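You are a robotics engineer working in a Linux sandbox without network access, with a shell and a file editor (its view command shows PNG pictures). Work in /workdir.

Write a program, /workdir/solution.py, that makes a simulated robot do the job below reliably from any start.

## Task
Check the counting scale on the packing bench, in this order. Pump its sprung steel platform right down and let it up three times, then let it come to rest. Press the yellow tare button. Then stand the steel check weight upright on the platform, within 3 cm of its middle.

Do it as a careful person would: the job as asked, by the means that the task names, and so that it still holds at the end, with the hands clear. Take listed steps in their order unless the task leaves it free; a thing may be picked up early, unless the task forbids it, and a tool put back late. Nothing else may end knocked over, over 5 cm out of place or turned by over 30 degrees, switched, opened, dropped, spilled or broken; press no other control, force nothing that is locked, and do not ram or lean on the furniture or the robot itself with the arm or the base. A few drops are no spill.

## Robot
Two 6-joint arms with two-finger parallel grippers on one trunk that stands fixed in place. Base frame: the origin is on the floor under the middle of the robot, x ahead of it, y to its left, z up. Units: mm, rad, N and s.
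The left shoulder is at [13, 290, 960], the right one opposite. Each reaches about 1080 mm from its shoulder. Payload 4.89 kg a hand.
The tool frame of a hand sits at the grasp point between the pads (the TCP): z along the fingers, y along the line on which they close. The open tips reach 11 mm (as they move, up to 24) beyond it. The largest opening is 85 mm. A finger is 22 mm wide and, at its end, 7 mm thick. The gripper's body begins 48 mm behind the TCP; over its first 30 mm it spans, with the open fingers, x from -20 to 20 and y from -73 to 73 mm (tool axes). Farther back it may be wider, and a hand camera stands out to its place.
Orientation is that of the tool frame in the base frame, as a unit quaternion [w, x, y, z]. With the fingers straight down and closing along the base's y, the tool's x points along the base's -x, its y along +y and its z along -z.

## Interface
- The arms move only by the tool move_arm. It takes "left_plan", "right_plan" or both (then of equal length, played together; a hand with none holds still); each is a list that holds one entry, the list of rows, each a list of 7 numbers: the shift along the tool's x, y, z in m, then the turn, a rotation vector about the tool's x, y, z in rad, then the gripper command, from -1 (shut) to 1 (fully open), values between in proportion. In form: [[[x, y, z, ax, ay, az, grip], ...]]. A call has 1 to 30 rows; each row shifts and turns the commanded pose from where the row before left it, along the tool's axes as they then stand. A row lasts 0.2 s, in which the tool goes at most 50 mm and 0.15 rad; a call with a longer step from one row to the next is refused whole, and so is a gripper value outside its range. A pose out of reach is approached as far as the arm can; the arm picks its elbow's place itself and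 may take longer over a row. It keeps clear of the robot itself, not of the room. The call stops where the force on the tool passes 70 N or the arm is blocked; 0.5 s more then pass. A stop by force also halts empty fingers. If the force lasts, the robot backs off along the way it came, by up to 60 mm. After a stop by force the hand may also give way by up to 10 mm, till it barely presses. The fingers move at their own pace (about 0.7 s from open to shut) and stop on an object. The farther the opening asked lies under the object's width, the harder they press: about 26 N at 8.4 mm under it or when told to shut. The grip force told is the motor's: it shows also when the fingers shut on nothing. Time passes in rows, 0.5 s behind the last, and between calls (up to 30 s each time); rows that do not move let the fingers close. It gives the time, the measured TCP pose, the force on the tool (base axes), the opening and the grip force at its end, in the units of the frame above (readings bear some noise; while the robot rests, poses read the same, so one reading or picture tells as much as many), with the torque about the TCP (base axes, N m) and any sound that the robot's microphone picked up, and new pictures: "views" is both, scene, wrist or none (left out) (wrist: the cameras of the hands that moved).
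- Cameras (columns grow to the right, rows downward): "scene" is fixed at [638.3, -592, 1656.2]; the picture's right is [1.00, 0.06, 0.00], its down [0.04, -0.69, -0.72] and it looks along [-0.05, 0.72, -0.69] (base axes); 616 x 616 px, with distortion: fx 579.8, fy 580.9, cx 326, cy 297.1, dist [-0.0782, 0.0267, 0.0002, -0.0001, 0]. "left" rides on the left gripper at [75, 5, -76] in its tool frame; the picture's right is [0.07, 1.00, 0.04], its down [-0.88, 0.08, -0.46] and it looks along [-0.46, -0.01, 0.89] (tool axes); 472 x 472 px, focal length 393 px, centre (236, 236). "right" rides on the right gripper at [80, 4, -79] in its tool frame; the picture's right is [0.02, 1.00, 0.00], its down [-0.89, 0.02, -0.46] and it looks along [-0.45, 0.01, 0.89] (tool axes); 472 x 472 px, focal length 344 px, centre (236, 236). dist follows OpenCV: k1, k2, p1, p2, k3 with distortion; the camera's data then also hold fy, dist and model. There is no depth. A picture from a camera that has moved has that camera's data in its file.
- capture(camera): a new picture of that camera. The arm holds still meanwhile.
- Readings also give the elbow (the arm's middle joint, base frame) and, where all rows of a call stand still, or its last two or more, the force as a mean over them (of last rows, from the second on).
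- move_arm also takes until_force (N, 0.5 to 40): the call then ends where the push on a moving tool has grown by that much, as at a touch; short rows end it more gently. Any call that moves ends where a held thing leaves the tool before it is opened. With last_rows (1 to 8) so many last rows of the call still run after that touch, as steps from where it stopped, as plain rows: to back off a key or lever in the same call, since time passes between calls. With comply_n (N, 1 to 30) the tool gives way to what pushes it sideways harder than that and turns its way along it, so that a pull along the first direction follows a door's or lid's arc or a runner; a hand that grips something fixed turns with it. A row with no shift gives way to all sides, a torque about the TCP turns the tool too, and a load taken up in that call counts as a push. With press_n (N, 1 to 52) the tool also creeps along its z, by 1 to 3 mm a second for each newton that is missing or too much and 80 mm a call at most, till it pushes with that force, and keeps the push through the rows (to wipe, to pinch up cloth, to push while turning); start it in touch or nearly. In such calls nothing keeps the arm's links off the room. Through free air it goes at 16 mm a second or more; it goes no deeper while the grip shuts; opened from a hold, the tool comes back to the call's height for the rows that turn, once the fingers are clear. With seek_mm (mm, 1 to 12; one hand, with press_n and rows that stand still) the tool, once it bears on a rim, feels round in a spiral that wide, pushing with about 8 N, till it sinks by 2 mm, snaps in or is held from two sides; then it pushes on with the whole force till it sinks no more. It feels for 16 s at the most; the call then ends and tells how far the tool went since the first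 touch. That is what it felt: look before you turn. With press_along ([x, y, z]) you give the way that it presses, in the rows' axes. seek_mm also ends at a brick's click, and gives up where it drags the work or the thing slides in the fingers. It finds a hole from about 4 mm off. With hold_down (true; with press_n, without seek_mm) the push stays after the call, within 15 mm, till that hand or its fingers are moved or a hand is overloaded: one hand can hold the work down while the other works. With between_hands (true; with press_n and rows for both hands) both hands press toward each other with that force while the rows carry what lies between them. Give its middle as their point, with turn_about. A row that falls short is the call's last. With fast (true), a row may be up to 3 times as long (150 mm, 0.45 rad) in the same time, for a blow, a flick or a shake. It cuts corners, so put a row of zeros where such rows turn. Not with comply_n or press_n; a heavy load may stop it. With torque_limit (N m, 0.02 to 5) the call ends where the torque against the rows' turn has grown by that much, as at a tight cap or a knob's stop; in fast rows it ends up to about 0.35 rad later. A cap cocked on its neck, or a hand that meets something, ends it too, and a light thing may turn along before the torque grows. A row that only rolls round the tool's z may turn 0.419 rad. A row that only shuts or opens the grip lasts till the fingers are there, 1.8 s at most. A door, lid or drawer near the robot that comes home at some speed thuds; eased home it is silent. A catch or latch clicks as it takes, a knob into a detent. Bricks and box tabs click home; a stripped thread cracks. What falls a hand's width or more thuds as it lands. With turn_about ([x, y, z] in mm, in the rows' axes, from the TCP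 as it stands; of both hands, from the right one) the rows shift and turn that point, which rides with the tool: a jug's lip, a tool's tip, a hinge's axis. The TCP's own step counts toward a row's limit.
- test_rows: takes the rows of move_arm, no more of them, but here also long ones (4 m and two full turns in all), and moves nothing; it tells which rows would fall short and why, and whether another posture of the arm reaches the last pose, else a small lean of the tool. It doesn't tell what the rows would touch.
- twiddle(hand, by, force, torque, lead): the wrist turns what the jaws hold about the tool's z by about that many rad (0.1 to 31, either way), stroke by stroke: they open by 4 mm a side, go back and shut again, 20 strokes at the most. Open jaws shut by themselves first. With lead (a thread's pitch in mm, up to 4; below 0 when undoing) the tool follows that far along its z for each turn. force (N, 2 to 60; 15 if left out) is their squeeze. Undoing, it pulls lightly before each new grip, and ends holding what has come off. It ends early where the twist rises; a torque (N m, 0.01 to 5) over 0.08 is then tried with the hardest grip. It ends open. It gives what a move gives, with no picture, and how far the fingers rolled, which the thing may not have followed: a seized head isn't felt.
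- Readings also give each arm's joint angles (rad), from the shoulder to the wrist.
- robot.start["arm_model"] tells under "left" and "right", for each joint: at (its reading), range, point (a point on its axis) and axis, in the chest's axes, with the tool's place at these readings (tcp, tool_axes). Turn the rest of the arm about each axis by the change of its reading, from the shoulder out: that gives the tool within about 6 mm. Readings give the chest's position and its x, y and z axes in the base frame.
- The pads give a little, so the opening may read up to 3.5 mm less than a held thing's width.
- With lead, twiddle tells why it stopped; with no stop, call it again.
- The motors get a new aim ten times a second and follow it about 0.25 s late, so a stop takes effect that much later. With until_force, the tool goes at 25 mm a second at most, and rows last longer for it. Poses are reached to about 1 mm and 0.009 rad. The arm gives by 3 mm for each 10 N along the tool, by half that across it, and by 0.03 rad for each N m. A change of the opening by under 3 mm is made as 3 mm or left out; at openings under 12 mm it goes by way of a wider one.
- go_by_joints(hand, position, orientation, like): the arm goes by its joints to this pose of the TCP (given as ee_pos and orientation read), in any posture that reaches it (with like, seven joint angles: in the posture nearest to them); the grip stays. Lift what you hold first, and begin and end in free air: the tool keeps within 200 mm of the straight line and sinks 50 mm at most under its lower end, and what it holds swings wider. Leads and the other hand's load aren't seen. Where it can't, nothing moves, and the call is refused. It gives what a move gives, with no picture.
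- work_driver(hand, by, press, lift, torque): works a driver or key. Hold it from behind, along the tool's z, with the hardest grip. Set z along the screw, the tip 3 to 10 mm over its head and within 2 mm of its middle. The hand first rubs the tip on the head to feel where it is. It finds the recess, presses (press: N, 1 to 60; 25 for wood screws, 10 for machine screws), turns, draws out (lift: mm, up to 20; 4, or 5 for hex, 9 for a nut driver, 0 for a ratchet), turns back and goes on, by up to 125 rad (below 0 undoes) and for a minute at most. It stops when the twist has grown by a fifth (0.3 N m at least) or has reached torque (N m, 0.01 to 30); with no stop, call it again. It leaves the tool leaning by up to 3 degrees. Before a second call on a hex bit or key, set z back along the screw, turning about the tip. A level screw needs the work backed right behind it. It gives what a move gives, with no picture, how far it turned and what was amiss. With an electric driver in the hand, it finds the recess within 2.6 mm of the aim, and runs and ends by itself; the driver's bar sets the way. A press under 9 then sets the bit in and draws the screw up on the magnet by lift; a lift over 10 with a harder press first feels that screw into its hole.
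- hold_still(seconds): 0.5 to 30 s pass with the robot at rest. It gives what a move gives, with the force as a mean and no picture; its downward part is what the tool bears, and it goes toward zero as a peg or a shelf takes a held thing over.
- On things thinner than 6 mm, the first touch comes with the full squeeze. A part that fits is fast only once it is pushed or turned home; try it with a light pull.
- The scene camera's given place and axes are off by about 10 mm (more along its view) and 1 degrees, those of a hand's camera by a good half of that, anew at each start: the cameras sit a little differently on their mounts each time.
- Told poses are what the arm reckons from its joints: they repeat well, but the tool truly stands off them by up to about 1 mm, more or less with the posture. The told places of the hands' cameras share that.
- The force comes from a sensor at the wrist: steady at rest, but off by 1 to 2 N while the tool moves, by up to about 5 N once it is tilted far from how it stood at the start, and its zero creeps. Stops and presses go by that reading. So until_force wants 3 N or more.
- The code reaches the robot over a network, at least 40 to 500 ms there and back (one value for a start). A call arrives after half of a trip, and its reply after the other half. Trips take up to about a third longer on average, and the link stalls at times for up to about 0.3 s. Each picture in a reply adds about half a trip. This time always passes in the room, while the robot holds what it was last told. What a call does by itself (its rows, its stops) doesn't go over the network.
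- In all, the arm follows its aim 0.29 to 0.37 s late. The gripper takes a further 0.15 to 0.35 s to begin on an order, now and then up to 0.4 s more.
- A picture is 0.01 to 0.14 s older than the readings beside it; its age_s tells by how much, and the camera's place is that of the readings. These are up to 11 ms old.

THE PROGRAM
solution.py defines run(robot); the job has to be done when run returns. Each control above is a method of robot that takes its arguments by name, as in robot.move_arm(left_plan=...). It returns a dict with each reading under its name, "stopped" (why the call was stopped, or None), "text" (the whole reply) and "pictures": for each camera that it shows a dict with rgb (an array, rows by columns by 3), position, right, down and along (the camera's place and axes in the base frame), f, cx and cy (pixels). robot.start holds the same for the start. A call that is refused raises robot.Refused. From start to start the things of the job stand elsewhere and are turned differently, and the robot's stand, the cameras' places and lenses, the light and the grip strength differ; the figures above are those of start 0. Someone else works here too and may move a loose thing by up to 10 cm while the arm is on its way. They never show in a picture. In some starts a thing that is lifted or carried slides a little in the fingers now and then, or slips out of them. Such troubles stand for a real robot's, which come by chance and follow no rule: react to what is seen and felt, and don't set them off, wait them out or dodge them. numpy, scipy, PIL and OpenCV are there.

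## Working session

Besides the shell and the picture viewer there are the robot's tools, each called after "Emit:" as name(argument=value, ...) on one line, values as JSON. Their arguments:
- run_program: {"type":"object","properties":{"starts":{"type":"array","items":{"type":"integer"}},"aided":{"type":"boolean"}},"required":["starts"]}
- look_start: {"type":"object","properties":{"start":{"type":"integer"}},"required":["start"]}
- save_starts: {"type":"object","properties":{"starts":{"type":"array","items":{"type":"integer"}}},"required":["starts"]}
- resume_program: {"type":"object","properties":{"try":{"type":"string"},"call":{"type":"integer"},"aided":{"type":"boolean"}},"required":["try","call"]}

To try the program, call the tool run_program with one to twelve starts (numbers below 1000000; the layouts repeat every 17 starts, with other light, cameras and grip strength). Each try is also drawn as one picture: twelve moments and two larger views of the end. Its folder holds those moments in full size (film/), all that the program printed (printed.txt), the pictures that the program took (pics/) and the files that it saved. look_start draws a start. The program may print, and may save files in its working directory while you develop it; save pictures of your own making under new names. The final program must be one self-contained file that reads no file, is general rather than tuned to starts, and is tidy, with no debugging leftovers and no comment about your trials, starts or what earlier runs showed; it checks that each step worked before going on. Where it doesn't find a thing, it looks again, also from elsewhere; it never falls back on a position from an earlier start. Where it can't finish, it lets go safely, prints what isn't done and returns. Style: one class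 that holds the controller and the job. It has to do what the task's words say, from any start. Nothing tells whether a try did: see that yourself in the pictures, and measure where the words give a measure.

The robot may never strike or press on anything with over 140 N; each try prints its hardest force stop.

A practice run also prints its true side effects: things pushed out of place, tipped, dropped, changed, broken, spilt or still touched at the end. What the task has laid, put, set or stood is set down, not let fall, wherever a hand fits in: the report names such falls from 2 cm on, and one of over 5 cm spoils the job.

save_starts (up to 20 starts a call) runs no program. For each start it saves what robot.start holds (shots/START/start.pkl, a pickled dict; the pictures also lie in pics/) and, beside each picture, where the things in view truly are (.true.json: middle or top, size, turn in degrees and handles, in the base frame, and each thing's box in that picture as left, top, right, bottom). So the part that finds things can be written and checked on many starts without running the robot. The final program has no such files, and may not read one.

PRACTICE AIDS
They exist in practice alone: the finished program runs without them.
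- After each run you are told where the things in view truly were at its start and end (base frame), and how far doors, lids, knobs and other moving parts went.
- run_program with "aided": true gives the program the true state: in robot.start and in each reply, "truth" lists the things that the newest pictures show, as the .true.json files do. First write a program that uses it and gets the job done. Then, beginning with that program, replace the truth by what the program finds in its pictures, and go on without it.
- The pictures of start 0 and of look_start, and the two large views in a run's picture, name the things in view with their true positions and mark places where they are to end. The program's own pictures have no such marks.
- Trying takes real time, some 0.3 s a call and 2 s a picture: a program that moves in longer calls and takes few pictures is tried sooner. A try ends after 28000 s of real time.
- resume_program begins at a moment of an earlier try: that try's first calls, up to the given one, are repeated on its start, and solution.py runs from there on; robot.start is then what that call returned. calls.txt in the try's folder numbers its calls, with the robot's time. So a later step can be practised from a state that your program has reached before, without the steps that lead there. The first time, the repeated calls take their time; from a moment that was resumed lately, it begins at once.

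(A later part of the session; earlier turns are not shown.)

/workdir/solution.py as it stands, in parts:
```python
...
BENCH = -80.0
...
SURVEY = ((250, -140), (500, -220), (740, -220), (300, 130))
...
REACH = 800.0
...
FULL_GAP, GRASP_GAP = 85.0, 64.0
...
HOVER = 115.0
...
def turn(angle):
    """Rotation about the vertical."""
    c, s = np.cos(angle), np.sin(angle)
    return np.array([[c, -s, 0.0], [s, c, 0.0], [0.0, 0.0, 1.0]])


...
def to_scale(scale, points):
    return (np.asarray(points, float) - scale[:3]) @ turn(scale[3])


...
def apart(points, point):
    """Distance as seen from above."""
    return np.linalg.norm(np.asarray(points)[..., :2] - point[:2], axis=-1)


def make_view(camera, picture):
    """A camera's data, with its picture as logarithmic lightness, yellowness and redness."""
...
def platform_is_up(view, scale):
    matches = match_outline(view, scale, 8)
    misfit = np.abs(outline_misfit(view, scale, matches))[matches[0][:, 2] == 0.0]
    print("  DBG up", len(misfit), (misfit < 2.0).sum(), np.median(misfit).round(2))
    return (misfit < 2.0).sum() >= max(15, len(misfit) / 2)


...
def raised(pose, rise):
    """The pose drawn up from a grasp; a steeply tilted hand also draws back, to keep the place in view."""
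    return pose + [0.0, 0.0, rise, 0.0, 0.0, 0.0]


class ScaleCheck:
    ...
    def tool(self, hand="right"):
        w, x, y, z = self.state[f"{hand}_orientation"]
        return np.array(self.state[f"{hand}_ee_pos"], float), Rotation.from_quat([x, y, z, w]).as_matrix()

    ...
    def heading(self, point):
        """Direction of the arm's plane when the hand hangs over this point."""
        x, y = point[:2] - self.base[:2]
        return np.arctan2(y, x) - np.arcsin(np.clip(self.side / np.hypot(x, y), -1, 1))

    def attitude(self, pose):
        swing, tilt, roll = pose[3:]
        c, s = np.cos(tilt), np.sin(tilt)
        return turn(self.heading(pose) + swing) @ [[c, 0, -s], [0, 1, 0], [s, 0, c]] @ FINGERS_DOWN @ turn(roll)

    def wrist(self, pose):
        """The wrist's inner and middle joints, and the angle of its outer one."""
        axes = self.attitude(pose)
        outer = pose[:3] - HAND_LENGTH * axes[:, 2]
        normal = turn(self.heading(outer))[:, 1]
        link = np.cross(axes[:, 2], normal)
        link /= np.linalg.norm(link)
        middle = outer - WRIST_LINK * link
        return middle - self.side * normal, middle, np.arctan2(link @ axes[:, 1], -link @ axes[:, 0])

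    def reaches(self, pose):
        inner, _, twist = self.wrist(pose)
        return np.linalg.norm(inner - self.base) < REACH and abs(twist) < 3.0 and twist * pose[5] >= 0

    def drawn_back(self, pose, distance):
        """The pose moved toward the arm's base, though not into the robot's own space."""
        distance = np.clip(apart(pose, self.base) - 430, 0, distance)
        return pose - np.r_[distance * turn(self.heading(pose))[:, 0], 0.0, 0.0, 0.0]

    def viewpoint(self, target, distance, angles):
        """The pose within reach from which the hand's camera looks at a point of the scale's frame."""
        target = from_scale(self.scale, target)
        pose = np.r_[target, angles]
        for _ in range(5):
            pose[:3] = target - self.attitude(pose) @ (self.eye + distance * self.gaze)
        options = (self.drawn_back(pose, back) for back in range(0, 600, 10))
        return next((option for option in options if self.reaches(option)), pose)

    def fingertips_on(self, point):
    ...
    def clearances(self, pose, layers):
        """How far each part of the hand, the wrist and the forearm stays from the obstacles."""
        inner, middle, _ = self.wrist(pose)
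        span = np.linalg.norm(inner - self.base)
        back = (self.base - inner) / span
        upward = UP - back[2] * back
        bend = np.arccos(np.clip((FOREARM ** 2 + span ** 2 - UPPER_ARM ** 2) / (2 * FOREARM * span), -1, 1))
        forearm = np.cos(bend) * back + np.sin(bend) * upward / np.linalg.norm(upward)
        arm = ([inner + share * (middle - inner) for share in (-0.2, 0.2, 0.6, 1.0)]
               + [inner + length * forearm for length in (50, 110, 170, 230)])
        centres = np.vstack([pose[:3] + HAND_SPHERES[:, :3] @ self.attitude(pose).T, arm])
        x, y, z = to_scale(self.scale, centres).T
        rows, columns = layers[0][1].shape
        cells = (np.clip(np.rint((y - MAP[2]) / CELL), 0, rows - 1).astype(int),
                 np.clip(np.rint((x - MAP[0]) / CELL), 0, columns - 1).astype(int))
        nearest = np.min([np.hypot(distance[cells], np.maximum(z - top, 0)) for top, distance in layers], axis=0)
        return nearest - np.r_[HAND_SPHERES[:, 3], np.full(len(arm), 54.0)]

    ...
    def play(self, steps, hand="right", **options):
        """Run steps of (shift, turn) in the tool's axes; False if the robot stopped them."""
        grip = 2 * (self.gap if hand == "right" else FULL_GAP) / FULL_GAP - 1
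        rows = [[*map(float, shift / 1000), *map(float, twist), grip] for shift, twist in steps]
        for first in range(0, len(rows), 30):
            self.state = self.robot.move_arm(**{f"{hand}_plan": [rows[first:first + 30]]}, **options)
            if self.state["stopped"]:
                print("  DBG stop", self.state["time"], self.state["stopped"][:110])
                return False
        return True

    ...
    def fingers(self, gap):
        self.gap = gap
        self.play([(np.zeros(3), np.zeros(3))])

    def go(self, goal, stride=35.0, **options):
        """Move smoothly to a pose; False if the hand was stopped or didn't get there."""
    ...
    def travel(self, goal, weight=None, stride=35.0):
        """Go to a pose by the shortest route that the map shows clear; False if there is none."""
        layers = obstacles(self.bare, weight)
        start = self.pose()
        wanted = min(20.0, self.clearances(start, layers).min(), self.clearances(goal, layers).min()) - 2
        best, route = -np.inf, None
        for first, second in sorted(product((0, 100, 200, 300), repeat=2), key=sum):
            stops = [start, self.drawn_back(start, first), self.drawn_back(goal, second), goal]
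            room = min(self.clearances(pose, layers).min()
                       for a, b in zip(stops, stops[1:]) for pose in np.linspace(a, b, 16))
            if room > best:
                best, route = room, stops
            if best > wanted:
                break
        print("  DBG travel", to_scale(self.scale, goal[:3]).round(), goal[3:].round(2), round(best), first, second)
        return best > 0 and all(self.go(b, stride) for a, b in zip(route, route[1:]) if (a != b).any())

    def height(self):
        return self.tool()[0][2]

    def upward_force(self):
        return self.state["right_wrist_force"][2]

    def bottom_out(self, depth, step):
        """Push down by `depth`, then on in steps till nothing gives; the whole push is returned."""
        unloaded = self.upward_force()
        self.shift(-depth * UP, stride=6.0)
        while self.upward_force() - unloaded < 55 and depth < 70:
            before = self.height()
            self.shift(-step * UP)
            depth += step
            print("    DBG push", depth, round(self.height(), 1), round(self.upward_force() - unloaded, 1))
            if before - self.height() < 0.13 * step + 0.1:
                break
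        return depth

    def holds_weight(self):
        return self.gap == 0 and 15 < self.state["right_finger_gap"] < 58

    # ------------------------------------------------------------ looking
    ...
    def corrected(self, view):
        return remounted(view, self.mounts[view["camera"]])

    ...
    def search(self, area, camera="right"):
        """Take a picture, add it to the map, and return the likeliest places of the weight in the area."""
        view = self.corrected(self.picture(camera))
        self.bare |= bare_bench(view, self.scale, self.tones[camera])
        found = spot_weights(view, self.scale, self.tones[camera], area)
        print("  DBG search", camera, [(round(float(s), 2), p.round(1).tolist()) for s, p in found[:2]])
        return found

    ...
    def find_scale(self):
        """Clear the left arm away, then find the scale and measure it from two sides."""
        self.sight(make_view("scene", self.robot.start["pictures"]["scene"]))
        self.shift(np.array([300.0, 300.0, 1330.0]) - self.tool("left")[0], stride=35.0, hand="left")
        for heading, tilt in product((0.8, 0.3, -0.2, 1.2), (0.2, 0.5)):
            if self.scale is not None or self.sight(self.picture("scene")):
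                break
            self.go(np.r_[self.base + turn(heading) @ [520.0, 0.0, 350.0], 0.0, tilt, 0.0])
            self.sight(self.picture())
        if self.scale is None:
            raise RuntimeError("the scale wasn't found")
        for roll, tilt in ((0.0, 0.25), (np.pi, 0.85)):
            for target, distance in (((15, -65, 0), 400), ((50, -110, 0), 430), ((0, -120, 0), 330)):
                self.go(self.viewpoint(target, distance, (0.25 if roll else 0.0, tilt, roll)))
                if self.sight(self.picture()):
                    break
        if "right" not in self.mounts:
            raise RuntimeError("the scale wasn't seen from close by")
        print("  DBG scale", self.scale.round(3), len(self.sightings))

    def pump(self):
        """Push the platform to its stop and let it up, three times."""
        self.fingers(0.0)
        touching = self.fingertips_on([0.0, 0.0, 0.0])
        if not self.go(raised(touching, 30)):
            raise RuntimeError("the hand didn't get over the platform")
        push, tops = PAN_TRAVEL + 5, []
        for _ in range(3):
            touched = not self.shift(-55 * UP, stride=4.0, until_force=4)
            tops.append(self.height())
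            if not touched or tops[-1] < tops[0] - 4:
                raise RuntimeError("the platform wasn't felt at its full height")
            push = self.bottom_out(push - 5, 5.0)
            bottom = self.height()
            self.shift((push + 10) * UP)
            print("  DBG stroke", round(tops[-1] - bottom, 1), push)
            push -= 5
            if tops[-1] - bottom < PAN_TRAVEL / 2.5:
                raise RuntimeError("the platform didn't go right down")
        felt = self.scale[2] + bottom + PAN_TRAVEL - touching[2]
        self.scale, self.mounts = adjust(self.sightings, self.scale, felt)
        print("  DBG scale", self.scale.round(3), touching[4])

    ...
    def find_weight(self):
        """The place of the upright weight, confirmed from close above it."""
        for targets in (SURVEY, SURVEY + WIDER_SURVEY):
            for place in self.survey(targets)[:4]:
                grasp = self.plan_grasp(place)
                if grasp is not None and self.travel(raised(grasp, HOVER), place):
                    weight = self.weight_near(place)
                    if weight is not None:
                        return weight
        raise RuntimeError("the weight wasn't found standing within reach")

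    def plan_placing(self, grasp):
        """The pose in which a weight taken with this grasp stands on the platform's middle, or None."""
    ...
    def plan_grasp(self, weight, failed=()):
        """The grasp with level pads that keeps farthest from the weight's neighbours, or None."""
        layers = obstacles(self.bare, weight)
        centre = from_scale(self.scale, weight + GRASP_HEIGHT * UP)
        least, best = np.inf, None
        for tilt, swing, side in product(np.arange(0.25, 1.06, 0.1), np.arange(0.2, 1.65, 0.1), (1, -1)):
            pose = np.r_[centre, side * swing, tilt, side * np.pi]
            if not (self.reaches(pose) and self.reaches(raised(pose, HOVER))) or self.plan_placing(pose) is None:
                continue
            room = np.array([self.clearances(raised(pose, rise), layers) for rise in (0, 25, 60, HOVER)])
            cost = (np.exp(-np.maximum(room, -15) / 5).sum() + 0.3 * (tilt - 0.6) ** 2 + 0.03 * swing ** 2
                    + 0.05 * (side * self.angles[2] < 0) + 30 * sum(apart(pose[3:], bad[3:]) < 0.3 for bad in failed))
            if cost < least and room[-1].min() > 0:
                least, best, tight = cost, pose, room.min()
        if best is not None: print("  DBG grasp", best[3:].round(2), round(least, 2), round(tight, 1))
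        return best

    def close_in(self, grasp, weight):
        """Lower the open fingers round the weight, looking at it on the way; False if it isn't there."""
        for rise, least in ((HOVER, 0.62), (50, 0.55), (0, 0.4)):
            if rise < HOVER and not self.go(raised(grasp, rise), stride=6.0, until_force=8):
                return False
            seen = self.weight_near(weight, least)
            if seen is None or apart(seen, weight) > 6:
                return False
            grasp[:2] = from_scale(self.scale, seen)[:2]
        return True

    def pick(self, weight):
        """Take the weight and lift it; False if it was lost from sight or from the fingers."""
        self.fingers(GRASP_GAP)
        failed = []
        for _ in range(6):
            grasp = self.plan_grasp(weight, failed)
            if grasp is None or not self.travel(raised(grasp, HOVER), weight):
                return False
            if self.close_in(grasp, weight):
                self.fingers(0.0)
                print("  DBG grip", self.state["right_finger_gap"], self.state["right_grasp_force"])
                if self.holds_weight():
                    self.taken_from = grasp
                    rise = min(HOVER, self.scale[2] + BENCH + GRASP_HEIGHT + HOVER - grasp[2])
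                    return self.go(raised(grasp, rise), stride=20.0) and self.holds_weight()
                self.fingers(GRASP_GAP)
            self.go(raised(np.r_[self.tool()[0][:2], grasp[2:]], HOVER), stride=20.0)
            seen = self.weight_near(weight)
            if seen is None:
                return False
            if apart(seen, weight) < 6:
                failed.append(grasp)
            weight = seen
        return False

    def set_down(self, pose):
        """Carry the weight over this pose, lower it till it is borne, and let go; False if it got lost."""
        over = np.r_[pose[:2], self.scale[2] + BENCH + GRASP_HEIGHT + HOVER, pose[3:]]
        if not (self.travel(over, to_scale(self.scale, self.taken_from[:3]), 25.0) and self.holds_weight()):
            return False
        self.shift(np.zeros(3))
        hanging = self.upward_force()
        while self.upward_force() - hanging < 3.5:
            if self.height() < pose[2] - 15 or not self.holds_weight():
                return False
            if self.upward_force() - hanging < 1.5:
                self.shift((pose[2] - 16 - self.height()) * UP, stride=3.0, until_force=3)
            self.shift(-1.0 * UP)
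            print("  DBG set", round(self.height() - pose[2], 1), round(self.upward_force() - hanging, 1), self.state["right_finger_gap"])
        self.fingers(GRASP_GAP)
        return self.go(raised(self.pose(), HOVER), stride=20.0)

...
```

```bash
cd /workdir; python - <<'EOF'
s=open('solution.py').read()
def rep(a,b,n=1):
    global s
    assert s.count(a)==n,(a,s.count(a)); s=s.replace(a,b)
rep('''    """The pose drawn up from a grasp; a steeply tilted hand also draws back, to keep the place in view."""
    return pose + [0.0, 0.0, rise, 0.0, 0.0, 0.0]''','''    return pose + [0.0, 0.0, rise, 0.0, 0.0, 0.0]''')
rep('''        """The wrist's inner and middle joints, and the angle of its outer one."""''','''        """The wrist's three joints, from the forearm outward, and the angle of the last one."""''')
rep('''return middle - self.side * normal, middle, np.arctan2''','''return middle - self.side * normal, middle, outer, np.arctan2''')
rep('''        inner, _, twist = self.wrist(pose)
        return np.linalg.norm(inner - self.base) < REACH and abs(twist) < 3.0 and twist * pose[5] >= 0
''','''        inner, _, outer, twist = self.wrist(pose)
        return (np.linalg.norm(inner - self.base) < REACH and apart(outer, self.base) > 235
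                and abs(twist) < 3.0 and twist * pose[5] >= 0)

    def above(self, grasp, rise):
        """The pose on the way to a grasp; a steeply tilted hand comes in aslant, to keep the place in view."""
        back = rise * max(0.0, grasp[4] - 0.6) * turn(self.heading(grasp) + grasp[3])[:, 0]
        return raised(grasp, rise) - np.r_[back, 0.0, 0.0, 0.0]
''')
rep("inner, middle, _ = self.wrist(pose)","inner, middle, _, _ = self.wrist(pose)")
rep('''        pose = np.r_[target, angles]
        for _ in range(5):
            pose[:3] = target - self.attitude(pose) @ (self.eye + distance * self.gaze)
        options = (self.drawn_back(pose, back) for back in range(0, 600, 10))
        return next((option for option in options if self.reaches(option)), pose)
''','''        for back, slant in product(range(0, 600, 10), (1.0, 0.8, 0.6, 0.4)):
            pose = np.r_[target, np.multiply(angles, [1.0, slant, 1.0])]
            for _ in range(5):
                pose[:3] = target - self.attitude(pose) @ (self.eye + distance * self.gaze)
            pose = self.drawn_back(pose, back)
            if self.reaches(pose):
                return pose
        return self.pose()
''')
rep("apart(pose, self.base) - 430","apart(pose, self.base) - 460")
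rep("self.travel(raised(grasp, HOVER)","self.travel(self.above(grasp, HOVER)",2)
rep("self.reaches(raised(pose, HOVER))) or","self.reaches(self.above(pose, HOVER))) or")
rep("self.clearances(raised(pose, rise), layers)","self.clearances(self.above(pose, rise), layers)")
rep("self.go(raised(grasp, rise), stride=6.0","self.go(self.above(grasp, rise), stride=6.0")
rep("self.go(raised(grasp, rise), stride=20.0)","self.go(self.above(grasp, rise), stride=20.0)")
rep("self.go(raised(np.r_[self.tool()[0][:2], grasp[2:]], HOVER), stride=20.0)","self.go(self.above(grasp, HOVER), stride=20.0)")
rep("self.go(raised(self.pose(), HOVER), stride=20.0)","self.go(self.above(self.pose(), HOVER), stride=20.0)")
rep("((HOVER, 0.62), (50, 0.55), (0, 0.4))","((HOVER, 0.62), (50, 0.55), (0, 0.45))")
# quieter debugging
rep('''            print("    DBG push", depth, round(self.height(), 1), round(self.upward_force() - unloaded, 1))\n''','')
rep('''                print("  DBG stop", self.state["time"], self.state["stopped"][:110])''','''                if options.get("until_force", 8) == 8 or "as much as was asked" not in self.state["stopped"]: print("  DBG stop", self.state["time"], self.state["stopped"][:200])''')
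rep('''    print("  DBG up", len(misfit), (misfit < 2.0).sum(), np.median(misfit).round(2))''','''    if (misfit < 2.0).mean() < 0.85: print("  DBG up", len(misfit), (misfit < 2.0).sum(), np.median(misfit).round(2))''')
rep('''        print("  DBG travel"''','''        if best < 20 or first or second: print("  DBG travel"''')
rep('''        print("  DBG search", camera, [(round(float(s), 2), p.round(1).tolist()) for s, p in found[:2]])''','''        print("DBG", camera[0], *[f"{s:.2f}@{p[0]:.0f},{p[1]:.0f}" for s, p in found[:1]], end=";")''')
rep('''            print("  DBG stroke", round(tops[-1] - bottom, 1), push)''','''            print("DBG", round(tops[-1] - bottom, 1), end=" ")''')
rep('''        print("  DBG scale", self.scale.round(3), len(self.sightings))\n''','')
rep('''print("  DBG scale", self.scale.round(3), touching[4])''','''print("DBG scale", self.scale.round(2), len(self.sightings))''')
open('solution.py','w').write(s)
EOF
grep -n DBG solution.py | wc -l
```

```text
11
```

Emit:
run_program(starts=[18,19,20,21,22,23,24,25])

```text
start 18: the program ran to its end; ended at 131 s after 66 calls; force stops 0; side effects: none; picture: runs/010_start18/film.png
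truly, at the start (base frame, mm): counting scale platform middle [736.0, 240.0, 947.0], slid to 0.0 (shut -2.0, open 14.0); counting scale tare button middle [680.0, 46.0, 933.0], slid to -0.0 (shut 0.0, open 5.0); five hundred gram check weight middle [930.0, -341.0, 898.0], turned -40.0 degrees; counting scale pan top [736.0, 240.0, 951.0], turned -43.0 degrees
truly, at the end (base frame, mm): counting scale platform middle [736.0, 240.0, 945.0], slid to 2.0 (shut -2.0, open 14.0); counting scale tare button middle [680.0, 46.0, 933.0], slid to -0.0 (shut 0.0, open 5.0); five hundred gram check weight middle [736.0, 241.0, 976.0], turned 0.0 degrees; counting scale pan top [736.0, 240.0, 949.0], turned -43.0 degrees; pens drawer middle [709.0, 107.0, 743.0], slid to 0.0 (shut 0.0, open 408.0); finished sensor middle [876.0, -80.0, 908.0], turned 13.0 degrees; finished sensor middle [1051.0, 17.0, 908.0], turned -99.0 degrees
truly, parts that move: counting scale platform slides from -2 (shut) to 14 (open) mm: 0 at the start, 0 to 14 on the way, 2 at the end; counting scale tare button slides from 0 (shut) to 5 (open) mm: -0 at the start, -0 to 5 on the way, -0 at the end; pens drawer slides from 0 (shut) to 408 (open) mm: 0 at the start, 0 to 0 on the way, 0 at the end; blisters drawer slides from 0 (shut) to 408 (open) mm: 0 at the start, 0 to 0 on the way, 0 at the end; blister sealer ram slides from 0 (shut) to 55 (open) mm: 0 at the start, 0 to 0 on the way, 0 at the end; blister sealer lever turns from 0 (shut) to 80 (open) degrees: -0 at the start, -0 to -0 on the way, -0 at the end; blister sealer heat switch turns from 0 (shut) to 90 (open) degrees: 0 at the start, 0 to 0 on the way, 0 at the end
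DBG 13.5 DBG 13.2 DBG 13.3 DBG scale [735.49 239.16 951.1    5.54] 3
  DBG tare 4.8
DBG s 0.68@537,-298;DBG r 0.58@338,-244;DBG r 0.84@536,-296;DBG r 0.64@537,-299;DBG r 0.45@293,-125;  DBG grasp [0.2  0.55 3.14] 0.0 41.5
DBG r 0.78@534,-297;  DBG grasp [0.2  0.55 3.14] 0.0 41.0
DBG r 0.78@534,-298;DBG r 0.81@534,-298;DBG r 0.74@535,-297;  DBG grip 41.2 29.4
  DBG set -1.2 2.8 41.2
  DBG set -2.0 5.3 41.2
DBG r 0.83@0,2;Done: the platform is pumped, the scale is tared and the weight stands on it.

start 19: the program ran to its end; ended at 125 s after 66 calls; force stops 0; side effects: none; picture: runs/010_start19/film.png
truly, at the start (base frame, mm): counting scale platform middle [734.0, 210.0, 957.0], slid to 0.0 (shut -2.0, open 14.0); counting scale tare button middle [673.0, 18.0, 943.0], slid to -0.0 (shut 0.0, open 5.0); five hundred gram check weight middle [999.0, -66.0, 907.0], turned 159.0 degrees; counting scale pan top [734.0, 210.0, 961.0], turned -44.0 degrees
truly, at the end (base frame, mm): counting scale platform middle [734.0, 210.0, 955.0], slid to 2.0 (shut -2.0, open 14.0); counting scale tare button middle [673.0, 18.0, 943.0], slid to -0.0 (shut 0.0, open 5.0); five hundred gram check weight middle [735.0, 211.0, 985.0], turned -179.0 degrees; counting scale pan top [734.0, 210.0, 959.0], turned -44.0 degrees; finished sensor middle [766.0, -35.0, 918.0], turned 7.0 degrees; finished sensor middle [949.0, 80.0, 918.0], turned -80.0 degrees; finished sensor middle [891.0, -32.0, 918.0], turned -36.0 degrees; pens drawer middle [703.0, 78.0, 753.0], slid to 0.0 (shut 0.0, open 408.0)
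truly, parts that move: counting scale platform slides from -2 (shut) to 14 (open) mm: 0 at the start, 0 to 14 on the way, 2 at the end; counting scale tare button slides from 0 (shut) to 5 (open) mm: -0 at the start, -0 to 5 on the way, -0 at the end; pens drawer slides from 0 (shut) to 408 (open) mm: 0 at the start, 0 to 0 on the way, 0 at the end; blisters drawer slides from 0 (shut) to 408 (open) mm: 0 at the start, 0 to 0 on the way, 0 at the end; blister sealer ram slides from 0 (shut) to 55 (open) mm: 0 at the start, 0 to 0 on the way, 0 at the end
DBG 13.2 DBG 13.6 DBG 13.3 DBG scale [734.87 209.95 961.63   5.5 ] 3
  DBG tare 5.1
DBG s 0.74@383,-14;DBG r 0.71@382,-12;DBG r 0.69@383,-9;DBG r 0.39@663,-166;DBG r 0.78@380,-12;  DBG grasp [0.8  0.75 3.14] 5.28 0.0
DBG r 0.89@382,-10;  DBG grasp [0.8  0.75 3.14] 3.26 1.8
DBG r 0.90@382,-10;DBG r 0.90@382,-10;DBG r 0.91@383,-9;  DBG grip 41.2 37.0
  DBG set -1.3 2.7 41.2
  DBG set -1.9 3.4 41.2
  DBG set -2.5 5.6 41.2
DBG r 0.86@-1,1;Done: the platform is pumped, the scale is tared and the weight stands on it.

start 20: the program ran to its end; ended at 123 s after 66 calls; force stops 0; side effects: none; picture: runs/010_start20/film.png
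truly, at the start (base frame, mm): counting scale platform middle [743.0, 236.0, 957.0], slid to 0.0 (shut -2.0, open 14.0); counting scale tare button middle [682.0, 44.0, 944.0], slid to -0.0 (shut 0.0, open 5.0); five hundred gram check weight middle [978.0, -52.0, 908.0], turned 30.0 degrees; counting scale pan top [743.0, 236.0, 961.0], turned -44.0 degrees
truly, at the end (base frame, mm): counting scale platform middle [743.0, 236.0, 956.0], slid to 2.0 (shut -2.0, open 14.0); counting scale tare button middle [682.0, 44.0, 944.0], slid to -0.0 (shut 0.0, open 5.0); five hundred gram check weight middle [741.0, 236.0, 986.0], turned 58.0 degrees; counting scale pan top [743.0, 236.0, 960.0], turned -44.0 degrees; finished sensor middle [870.0, 35.0, 918.0], turned -68.0 degrees; finished sensor middle [1005.0, 170.0, 918.0], turned -2.0 degrees; pens drawer middle [713.0, 104.0, 754.0], slid to 0.0 (shut 0.0, open 408.0); finished sensor middle [842.0, -106.0, 918.0], turned -83.0 degrees
truly, parts that move: counting scale platform slides from -2 (shut) to 14 (open) mm: 0 at the start, 0 to 14 on the way, 2 at the end; counting scale tare button slides from 0 (shut) to 5 (open) mm: -0 at the start, -0 to 5 on the way, -0 at the end; pens drawer slides from 0 (shut) to 408 (open) mm: 0 at the start, 0 to 0 on the way, 0 at the end; blisters drawer slides from 0 (shut) to 408 (open) mm: 0 at the start, 0 to 0 on the way, 0 at the end; blister sealer ram slides from 0 (shut) to 55 (open) mm: 0 at the start, 0 to 0 on the way, 0 at the end; blister sealer lever turns from 0 (shut) to 80 (open) degrees: -0 at the start, -0 to -0 on the way, -0 at the end
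DBG 13.4 DBG 13.5 DBG 13.4 DBG scale [741.54 236.68 961.31   5.52] 3
  DBG tare 4.7
DBG s 0.77@374,-46;DBG r 0.77@368,-45;DBG r 0.74@368,-45;DBG r 0.36@662,-170;DBG r 0.74@369,-44;  DBG grasp [0.7  0.65 3.14] 0.4 9.9
DBG r 0.89@371,-43;  DBG grasp [0.7  0.65 3.14] 0.24 11.7
DBG r 0.89@370,-43;DBG r 0.87@371,-42;DBG r 0.80@371,-43;  DBG grip 41.6 43.2
  DBG set -0.2 3.3 40.8
  DBG set -0.5 3.8 40.8
DBG r 0.86@-0,0;Done: the platform is pumped, the scale is tared and the weight stands on it.

start 21: the program ran to its end; ended at 154 s after 84 calls; force stops 0; side effects: none; picture: runs/010_start21/film.png
truly, at the start (base frame, mm): counting scale platform middle [688.0, 202.0, 947.0], slid to 0.0 (shut -2.0, open 14.0); counting scale tare button middle [630.0, 10.0, 933.0], slid to -0.0 (shut 0.0, open 5.0); five hundred gram check weight middle [752.0, -202.0, 897.0], turned 122.0 degrees; counting scale pan top [688.0, 202.0, 951.0], turned -43.0 degrees; finished sensor middle [661.0, -95.0, 908.0], turned -70.0 degrees; finished sensor middle [763.0, -44.0, 908.0], turned -11.0 degrees
truly, at the end (base frame, mm): counting scale platform middle [688.0, 202.0, 945.0], slid to 2.0 (shut -2.0, open 14.0); counting scale tare button middle [630.0, 10.0, 933.0], slid to -0.0 (shut 0.0, open 5.0); five hundred gram check weight middle [688.0, 203.0, 975.0], turned 136.0 degrees; counting scale pan top [688.0, 202.0, 949.0], turned -43.0 degrees; finished sensor middle [880.0, 106.0, 908.0], turned -69.0 degrees; finished sensor middle [763.0, -44.0, 908.0], turned -11.0 degrees; finished sensor middle [661.0, -95.0, 908.0], turned -70.0 degrees; pens drawer middle [659.0, 70.0, 743.0], slid to 0.0 (shut 0.0, open 408.0)
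truly, parts that move: counting scale platform slides from -2 (shut) to 14 (open) mm: 0 at the start, 0 to 14 on the way, 2 at the end; counting scale tare button slides from 0 (shut) to 5 (open) mm: -0 at the start, -0 to 5 on the way, -0 at the end; pens drawer slides from 0 (shut) to 408 (open) mm: 0 at the start, 0 to 0 on the way, 0 at the end; blisters drawer slides from 0 (shut) to 408 (open) mm: 0 at the start, 0 to 0 on the way, 0 at the end; blister sealer ram slides from 0 (shut) to 55 (open) mm: 0 at the start, 0 to 0 on the way, 0 at the end
DBG 13.3 DBG 13.5 DBG 13.5 DBG scale [687.08 202.75 950.45   5.52] 3
  DBG tare 5.0
DBG s 0.80@324,-252;DBG r 0.68@322,-252;DBG r 0.73@325,-252;DBG r 0.43@761,-210;DBG r 0.47@239,41;  DBG grasp [0.5  0.65 3.14] 0.02 30.2
DBG r 0.81@324,-249;  DBG grasp [0.5  0.65 3.14] 0.01 30.8
DBG r 0.79@324,-250;DBG r 0.49@262,-126;DBG r 0.47@275,-279;DBG s 0.66@265,-286;DBG r 0.85@268,-289;DBG r 0.80@269,-288;DBG r 0.44@761,-210;DBG r 0.45@239,42;  DBG grasp [0.9  0.55 3.14] 0.03 33.6
DBG r 0.84@267,-290;  DBG grasp [0.9  0.65 3.14] 0.03 33.6
DBG r 0.77@268,-290;DBG r 0.81@268,-290;DBG r 0.55@268,-288;  DBG grip 42.1 24.7
  DBG set -1.3 3.4 42.1
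  DBG set -1.5 4.2 42.1
DBG r 0.87@-0,1;Done: the platform is pumped, the scale is tared and the weight stands on it.

start 22: the program ran to its end; ended at 110 s after 60 calls; force stops 0; side effects: none; picture: runs/010_start22/film.png
truly, at the start (base frame, mm): counting scale platform middle [729.0, 277.0, 953.0], slid to 0.0 (shut -2.0, open 14.0); counting scale tare button middle [671.0, 85.0, 939.0], slid to -0.0 (shut 0.0, open 5.0); five hundred gram check weight middle [983.0, -344.0, 903.0], turned -103.0 degrees; counting scale pan top [729.0, 277.0, 957.0], turned -44.0 degrees
truly, at the end (base frame, mm): counting scale platform middle [729.0, 277.0, 953.0], slid to 0.0 (shut -2.0, open 14.0); counting scale tare button middle [671.0, 85.0, 939.0], slid to -0.0 (shut 0.0, open 5.0); five hundred gram check weight middle [983.0, -342.0, 903.0], turned -100.0 degrees; counting scale pan top [729.0, 277.0, 957.0], turned -44.0 degrees; blister sealer ram middle [1080.0, -166.0, 1090.0], slid to 0.0 (shut 0.0, open 55.0); blister pack middle [1152.0, -382.0, 887.0], turned -25.0 degrees; blister sealer heat switch middle [1234.0, -287.0, 927.0], turned to 0.0 degrees (shut 0.0, open 90.0); finished sensor middle [799.0, -127.0, 914.0], turned -11.0 degrees; finished sensor middle [892.0, -20.0, 914.0], turned -72.0 degrees
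truly, parts that move: counting scale platform slides from -2 (shut) to 14 (open) mm: 0 at the start, 0 to 14 on the way, 0 at the end; counting scale tare button slides from 0 (shut) to 5 (open) mm: -0 at the start, -0 to 5 on the way, -0 at the end; pens drawer slides from 0 (shut) to 408 (open) mm: 0 at the start, 0 to 0 on the way, 0 at the end; blisters drawer slides from 0 (shut) to 408 (open) mm: 0 at the start, 0 to 0 on the way, 0 at the end; blister sealer ram slides from 0 (shut) to 55 (open) mm: 0 at the start, 0 to 0 on the way, 0 at the end; blister sealer heat switch turns from 0 (shut) to 90 (open) degrees: 0 at the start, 0 to 0 on the way, 0 at the end
DBG 13.5 DBG 13.3 DBG 13.4 DBG scale [729.74 277.49 957.26   5.52] 3
  DBG tare 4.9
DBG s 0.82@610,-272;DBG r 0.47@284,-263;DBG r 0.81@613,-274;DBG r 0.88@613,-272;DBG r 0.49@295,-80;  DBG grasp [0.2  0.75 3.14] 0.05 26.4
DBG r 0.85@614,-272;  DBG grasp [0.2  0.65 3.14] 0.0 75.0
DBG r 0.81@613,-273;DBG r 0.82@614,-272;DBG r 0.69@613,-272;  DBG grip 41.6 24.5
  DBG stop 105.3 stopped in row 6 (right hand): the held thing left the tool; the commanded pose is now the measured one
  DBG miss [ 9.77570e+02 -3.44250e+02  1.01926e+03  2.00000e-01  6.50000e-01
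  3.14000e+00] 38.4
Stopped, as the weight couldn't be carried to the platform. Not done: standing the weight on the platform.

start 23: the program ran to its end; ended at 138 s after 65 calls; force stops 0; side effects: none; picture: runs/010_start23/film.png
truly, at the start (base frame, mm): counting scale platform middle [750.0, 246.0, 957.0], slid to 0.0 (shut -2.0, open 14.0); counting scale tare button middle [692.0, 53.0, 943.0], slid to -0.0 (shut 0.0, open 5.0); five hundred gram check weight middle [937.0, -304.0, 907.0], turned 78.0 degrees; counting scale pan top [750.0, 246.0, 961.0], turned -43.0 degrees
truly, at the end (base frame, mm): counting scale platform middle [750.0, 246.0, 955.0], slid to 2.0 (shut -2.0, open 14.0); counting scale tare button middle [692.0, 53.0, 943.0], slid to -0.0 (shut 0.0, open 5.0); five hundred gram check weight middle [750.0, 246.0, 985.0], turned 116.0 degrees; counting scale pan top [750.0, 246.0, 959.0], turned -43.0 degrees; finished sensor middle [804.0, -31.0, 918.0], turned -53.0 degrees; finished sensor middle [1017.0, 120.0, 918.0], turned -56.0 degrees; pens drawer middle [722.0, 113.0, 753.0], slid to 0.0 (shut 0.0, open 408.0); finished sensor middle [945.0, -6.0, 918.0], turned -57.0 degrees
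truly, parts that move: counting scale platform slides from -2 (shut) to 14 (open) mm: 0 at the start, 0 to 14 on the way, 2 at the end; counting scale tare button slides from 0 (shut) to 5 (open) mm: -0 at the start, -0 to 5 on the way, -0 at the end; pens drawer slides from 0 (shut) to 408 (open) mm: 0 at the start, 0 to 0 on the way, 0 at the end; blisters drawer slides from 0 (shut) to 408 (open) mm: 0 at the start, 0 to 0 on the way, 0 at the end; blister sealer ram slides from 0 (shut) to 55 (open) mm: 0 at the start, 0 to 0 on the way, 0 at the end
DBG 13.5 DBG 13.5 DBG 13.3 DBG scale [748.37 244.56 960.83   5.53] 3
  DBG tare 4.7
DBG s 0.88@513,-270;DBG r 0.56@511,-272;DBG r 0.79@512,-272;DBG r 0.54@513,-272;DBG r 0.54@282,-37;  DBG grasp [0.2  0.65 3.14] 0.0 72.0
DBG r 0.82@513,-272;  DBG grasp [0.2  0.55 3.14] 0.0 75.0
DBG r 0.79@512,-272;DBG r 0.82@513,-272;DBG r 0.71@513,-272;  DBG grip 41.5 25.6
  DBG set -1.1 4.1 41.5
DBG r 0.86@0,2;Done: the platform is pumped, the scale is tared and the weight stands on it.

start 24: the program ran to its end; ended at 144 s after 71 calls; force stops 0; side effects: none; picture: runs/010_start24/film.png
truly, at the start (base frame, mm): counting scale platform middle [690.0, 225.0, 964.0], slid to 0.0 (shut -2.0, open 14.0); counting scale tare button middle [637.0, 31.0, 950.0], slid to -0.0 (shut 0.0, open 5.0); five hundred gram check weight middle [905.0, -380.0, 915.0], turned -123.0 degrees; counting scale pan top [690.0, 225.0, 968.0], turned -42.0 degrees
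truly, at the end (base frame, mm): counting scale platform middle [690.0, 225.0, 962.0], slid to 2.0 (shut -2.0, open 14.0); counting scale tare button middle [637.0, 31.0, 950.0], slid to -0.0 (shut 0.0, open 5.0); five hundred gram check weight middle [687.0, 224.0, 993.0], turned -72.0 degrees; counting scale pan top [690.0, 225.0, 966.0], turned -42.0 degrees; pens drawer middle [665.0, 92.0, 760.0], slid to 0.0 (shut 0.0, open 408.0); finished sensor middle [973.0, 63.0, 925.0], turned 8.0 degrees; finished sensor middle [864.0, -69.0, 925.0], turned -93.0 degrees
truly, parts that move: counting scale platform slides from -2 (shut) to 14 (open) mm: 0 at the start, 0 to 14 on the way, 2 at the end; counting scale tare button slides from 0 (shut) to 5 (open) mm: -0 at the start, -0 to 5 on the way, -0 at the end; pens drawer slides from 0 (shut) to 408 (open) mm: 0 at the start, 0 to 0 on the way, 0 at the end; blisters drawer slides from 0 (shut) to 408 (open) mm: 0 at the start, 0 to 0 on the way, 0 at the end; blister sealer ram slides from 0 (shut) to 55 (open) mm: 0 at the start, 0 to 0 on the way, 0 at the end; blister sealer heat switch turns from 0 (shut) to 90 (open) degrees: 0 at the start, 0 to 0 on the way, 0 at the end
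DBG 13.4 DBG 13.1 DBG 13.3 DBG scale [689.51 224.78 968.03   5.55] 3
  DBG tare 4.8
DBG s 0.62@564,-306;DBG r 0.51@322,-276;DBG r 0.76@565,-305;DBG r 0.73@565,-304;DBG r 0.50@309,-72;  DBG grasp [0.4  0.85 3.14] 0.11 20.4
DBG r 0.87@565,-304;  DBG grasp [0.4  0.75 3.14] 0.1 20.4
DBG r 0.80@564,-304;DBG r 0.80@602,-225;DBG r 0.86@602,-225;  DBG grasp [0.5  0.65 3.14] 0.01 30.0
DBG r 0.80@602,-226;DBG r 0.80@603,-226;DBG r 0.79@603,-226;  DBG grip 41.0 43.1
  DBG set -0.3 3.4 41.0
  DBG set -0.6 4.5 41.0
DBG r 0.92@-2,-1;Done: the platform is pumped, the scale is tared and the weight stands on it.

start 25: the program ran to its end; ended at 151 s after 66 calls; force stops 0; side effects: none; picture: runs/010_start25/film.png
truly, at the start (base frame, mm): counting scale platform middle [780.0, 187.0, 951.0], slid to 0.0 (shut -2.0, open 14.0); counting scale tare button middle [706.0, 0.0, 937.0], slid to -0.0 (shut 0.0, open 5.0); five hundred gram check weight middle [978.0, -339.0, 901.0], turned 167.0 degrees; counting scale pan top [780.0, 187.0, 955.0], turned -48.0 degrees
truly, at the end (base frame, mm): counting scale platform middle [780.0, 187.0, 949.0], slid to 2.0 (shut -2.0, open 14.0); counting scale tare button middle [706.0, 0.0, 937.0], slid to -0.0 (shut 0.0, open 5.0); five hundred gram check weight middle [781.0, 188.0, 979.0], turned -157.0 degrees; counting scale pan top [780.0, 187.0, 953.0], turned -48.0 degrees; finished sensor middle [838.0, -71.0, 912.0], turned -1.0 degrees; finished sensor middle [1032.0, 117.0, 912.0], turned -87.0 degrees; pens drawer middle [740.0, 57.0, 747.0], slid to 0.0 (shut 0.0, open 408.0); finished sensor middle [988.0, -47.0, 912.0], turned -85.0 degrees
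truly, parts that move: counting scale platform slides from -2 (shut) to 14 (open) mm: 0 at the start, 0 to 14 on the way, 2 at the end; counting scale tare button slides from 0 (shut) to 5 (open) mm: -0 at the start, -0 to 5 on the way, -0 at the end; pens drawer slides from 0 (shut) to 408 (open) mm: 0 at the start, 0 to 0 on the way, 0 at the end; blister sealer ram slides from 0 (shut) to 55 (open) mm: 0 at the start, 0 to 0 on the way, 0 at the end; blister sealer lever turns from 0 (shut) to 80 (open) degrees: -0 at the start, -0 to -0 on the way, -0 at the end
DBG 13.4 DBG 13.8 DBG 13.4 DBG scale [780.84 186.17 955.68   5.44] 3
  DBG tare 5.0
DBG s 0.79@522,-202;DBG r 0.49@200,-164;DBG r 0.62@523,-203;DBG r 0.61@524,-202;DBG r 0.53@252,111;  DBG grasp [0.6  0.85 3.14] 0.19 15.0
DBG r 0.92@524,-200;  DBG grasp [0.7  0.75 3.14] 0.17 17.4
DBG r 0.91@524,-200;DBG r 0.89@523,-200;DBG r 0.67@524,-199;  DBG grip 41.2 39.8
  DBG set -1.2 3.3 41.2
  DBG set -1.3 4.0 41.2
DBG r 0.91@-1,1;Done: the platform is pumped, the scale is tared and the weight stands on it.
```

View /workdir/runs/010_start22/film.png

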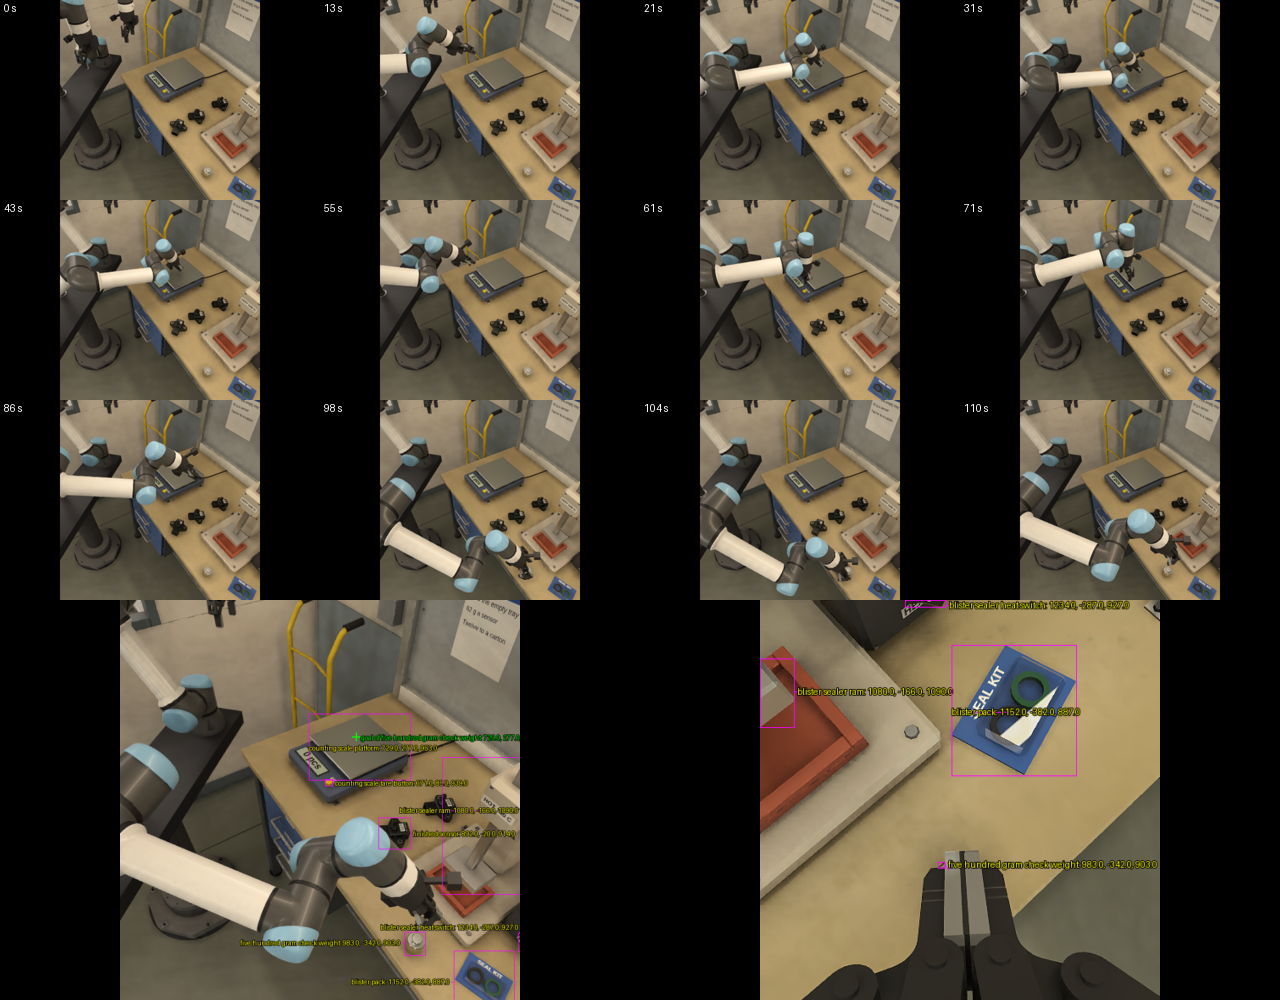

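```bash
cd /workdir; tail -n 9 runs/010_start22/calls.txt | cut -c1-330; ls runs/010_start22
```

```text
52 94.6 s capture
53 98.2 s move_arm
54 98.2 s capture
55 101.4 s move_arm
56 101.5 s capture
57 103.6 s move_arm
58 105.3 s move_arm
59 106.9 s move_arm
60 110.4 s move_arm
calls.txt
film
film.png
pics
printed.txt
solution.py
```

```bash
cd /workdir; python - <<'EOF'
s=open('solution.py').read()
def rep(a,b,n=1):
    global s
    assert s.count(a)==n,(a,s.count(a)); s=s.replace(a,b)
rep('''        return self.gap == 0 and 15 < self.state["right_finger_gap"] < 58
''','''        """Whether the fingers, given time to close after a stopped move, are kept apart by the weight."""
        if self.gap == 0 and self.state["stopped"]:
            self.state = self.robot.hold_still(seconds=1.5)
        return self.gap == 0 and 15 < self.state["right_finger_gap"] < 58
''')
rep("self.go(self.above(grasp, rise), stride=20.0) and","self.go(raised(grasp, rise), stride=20.0) and")
rep('''            if not (self.reaches(pose) and self.reaches(self.above(pose, HOVER))) or self.plan_placing(pose) is None:
                continue
            room = np.array([self.clearances(self.above(pose, rise), layers) for rise in (0, 25, 60, HOVER)])
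''','''            if not (self.reaches(pose) and self.reaches(raised(pose, HOVER))) or self.plan_placing(pose) is None:
                continue
            way = [pose, raised(pose, 25), self.above(pose, 50), raised(pose, HOVER), self.above(pose, HOVER)]
            room = np.array([self.clearances(stop, layers) for stop in way])
''')
rep("room[-1].min() > 0","room[-2:].min() > 0")
open('solution.py','w').write(s)
open('my/main.py','w').write(s)
EOF
cat > my/exp_drop.py <<'EOF'


import pickle
class Exp(ScaleCheck):
    def place_weight(self):
        self.fingers(FULL_GAP)
        w=self.find_weight(); self.pick(w)
        g=self.plan_placing(self.taken_from); a=self.pose(); over=np.r_[g[:2],a[2],g[3:]]
        sens=[to_scale(self.scale,t['centre']) for t in self.robot.capture(camera='scene')['truth'] if 'sensor' in t['name']]
        rng=np.random.default_rng(int(abs(a[0])*10))
        A=to_scale(self.scale,a[:3]); x=rng.uniform(120,min(380,A[0]-10)); share=1-x/A[0]
        self.go(a+(share-0.05)*(over-a),25.)
        d=self.tool()[1].T@(over-a)[:3]; d*=25/np.linalg.norm(d)
        self.gap=60.; self.play([(d,np.zeros(3))]*3)
        self.state=self.robot.hold_still(seconds=4); self.fingers(FULL_GAP)
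        log=[]
        def snap(cam='right'):
            r=self.robot.capture(camera=cam); v=self.corrected(make_view(cam,r['pictures'][cam])); v['rgb']=r['pictures'][cam]['rgb']
            t=[t for t in r['truth'] if 'weight' in t['name']]; log.append((v,t)); return t[0] if t else None
        T=snap('scene')
        for x,y in SURVEY:
            if self.travel(self.viewpoint((x,y,BENCH),480,(0.25,0.9,np.pi))): T=snap() or T
        print('\nDROP at',(A*(1-share)).round(),T and (to_scale(self.scale,T['centre']).round(),T['tilt'],T['yaw']))
        if T:
            p=to_scale(self.scale,T['centre'])
            for dist in (330,240):
                if self.travel(self.viewpoint(p,dist,(0.25,0.5,np.pi))): snap()
        pickle.dump((self.scale,self.tones,log),open('drop.pkl','wb'))
def run(robot):
    Exp(robot).run()
EOF
cat my/main.py my/exp_drop.py | sed -e 's/^\( *\)print("DBG.*/\1pass/' -e 's/^\( *\)print("  DBG \(set\|grip\|tare\).*/\1pass/' > solution.py; python -c "import solution"
```

```text
(no output)
```

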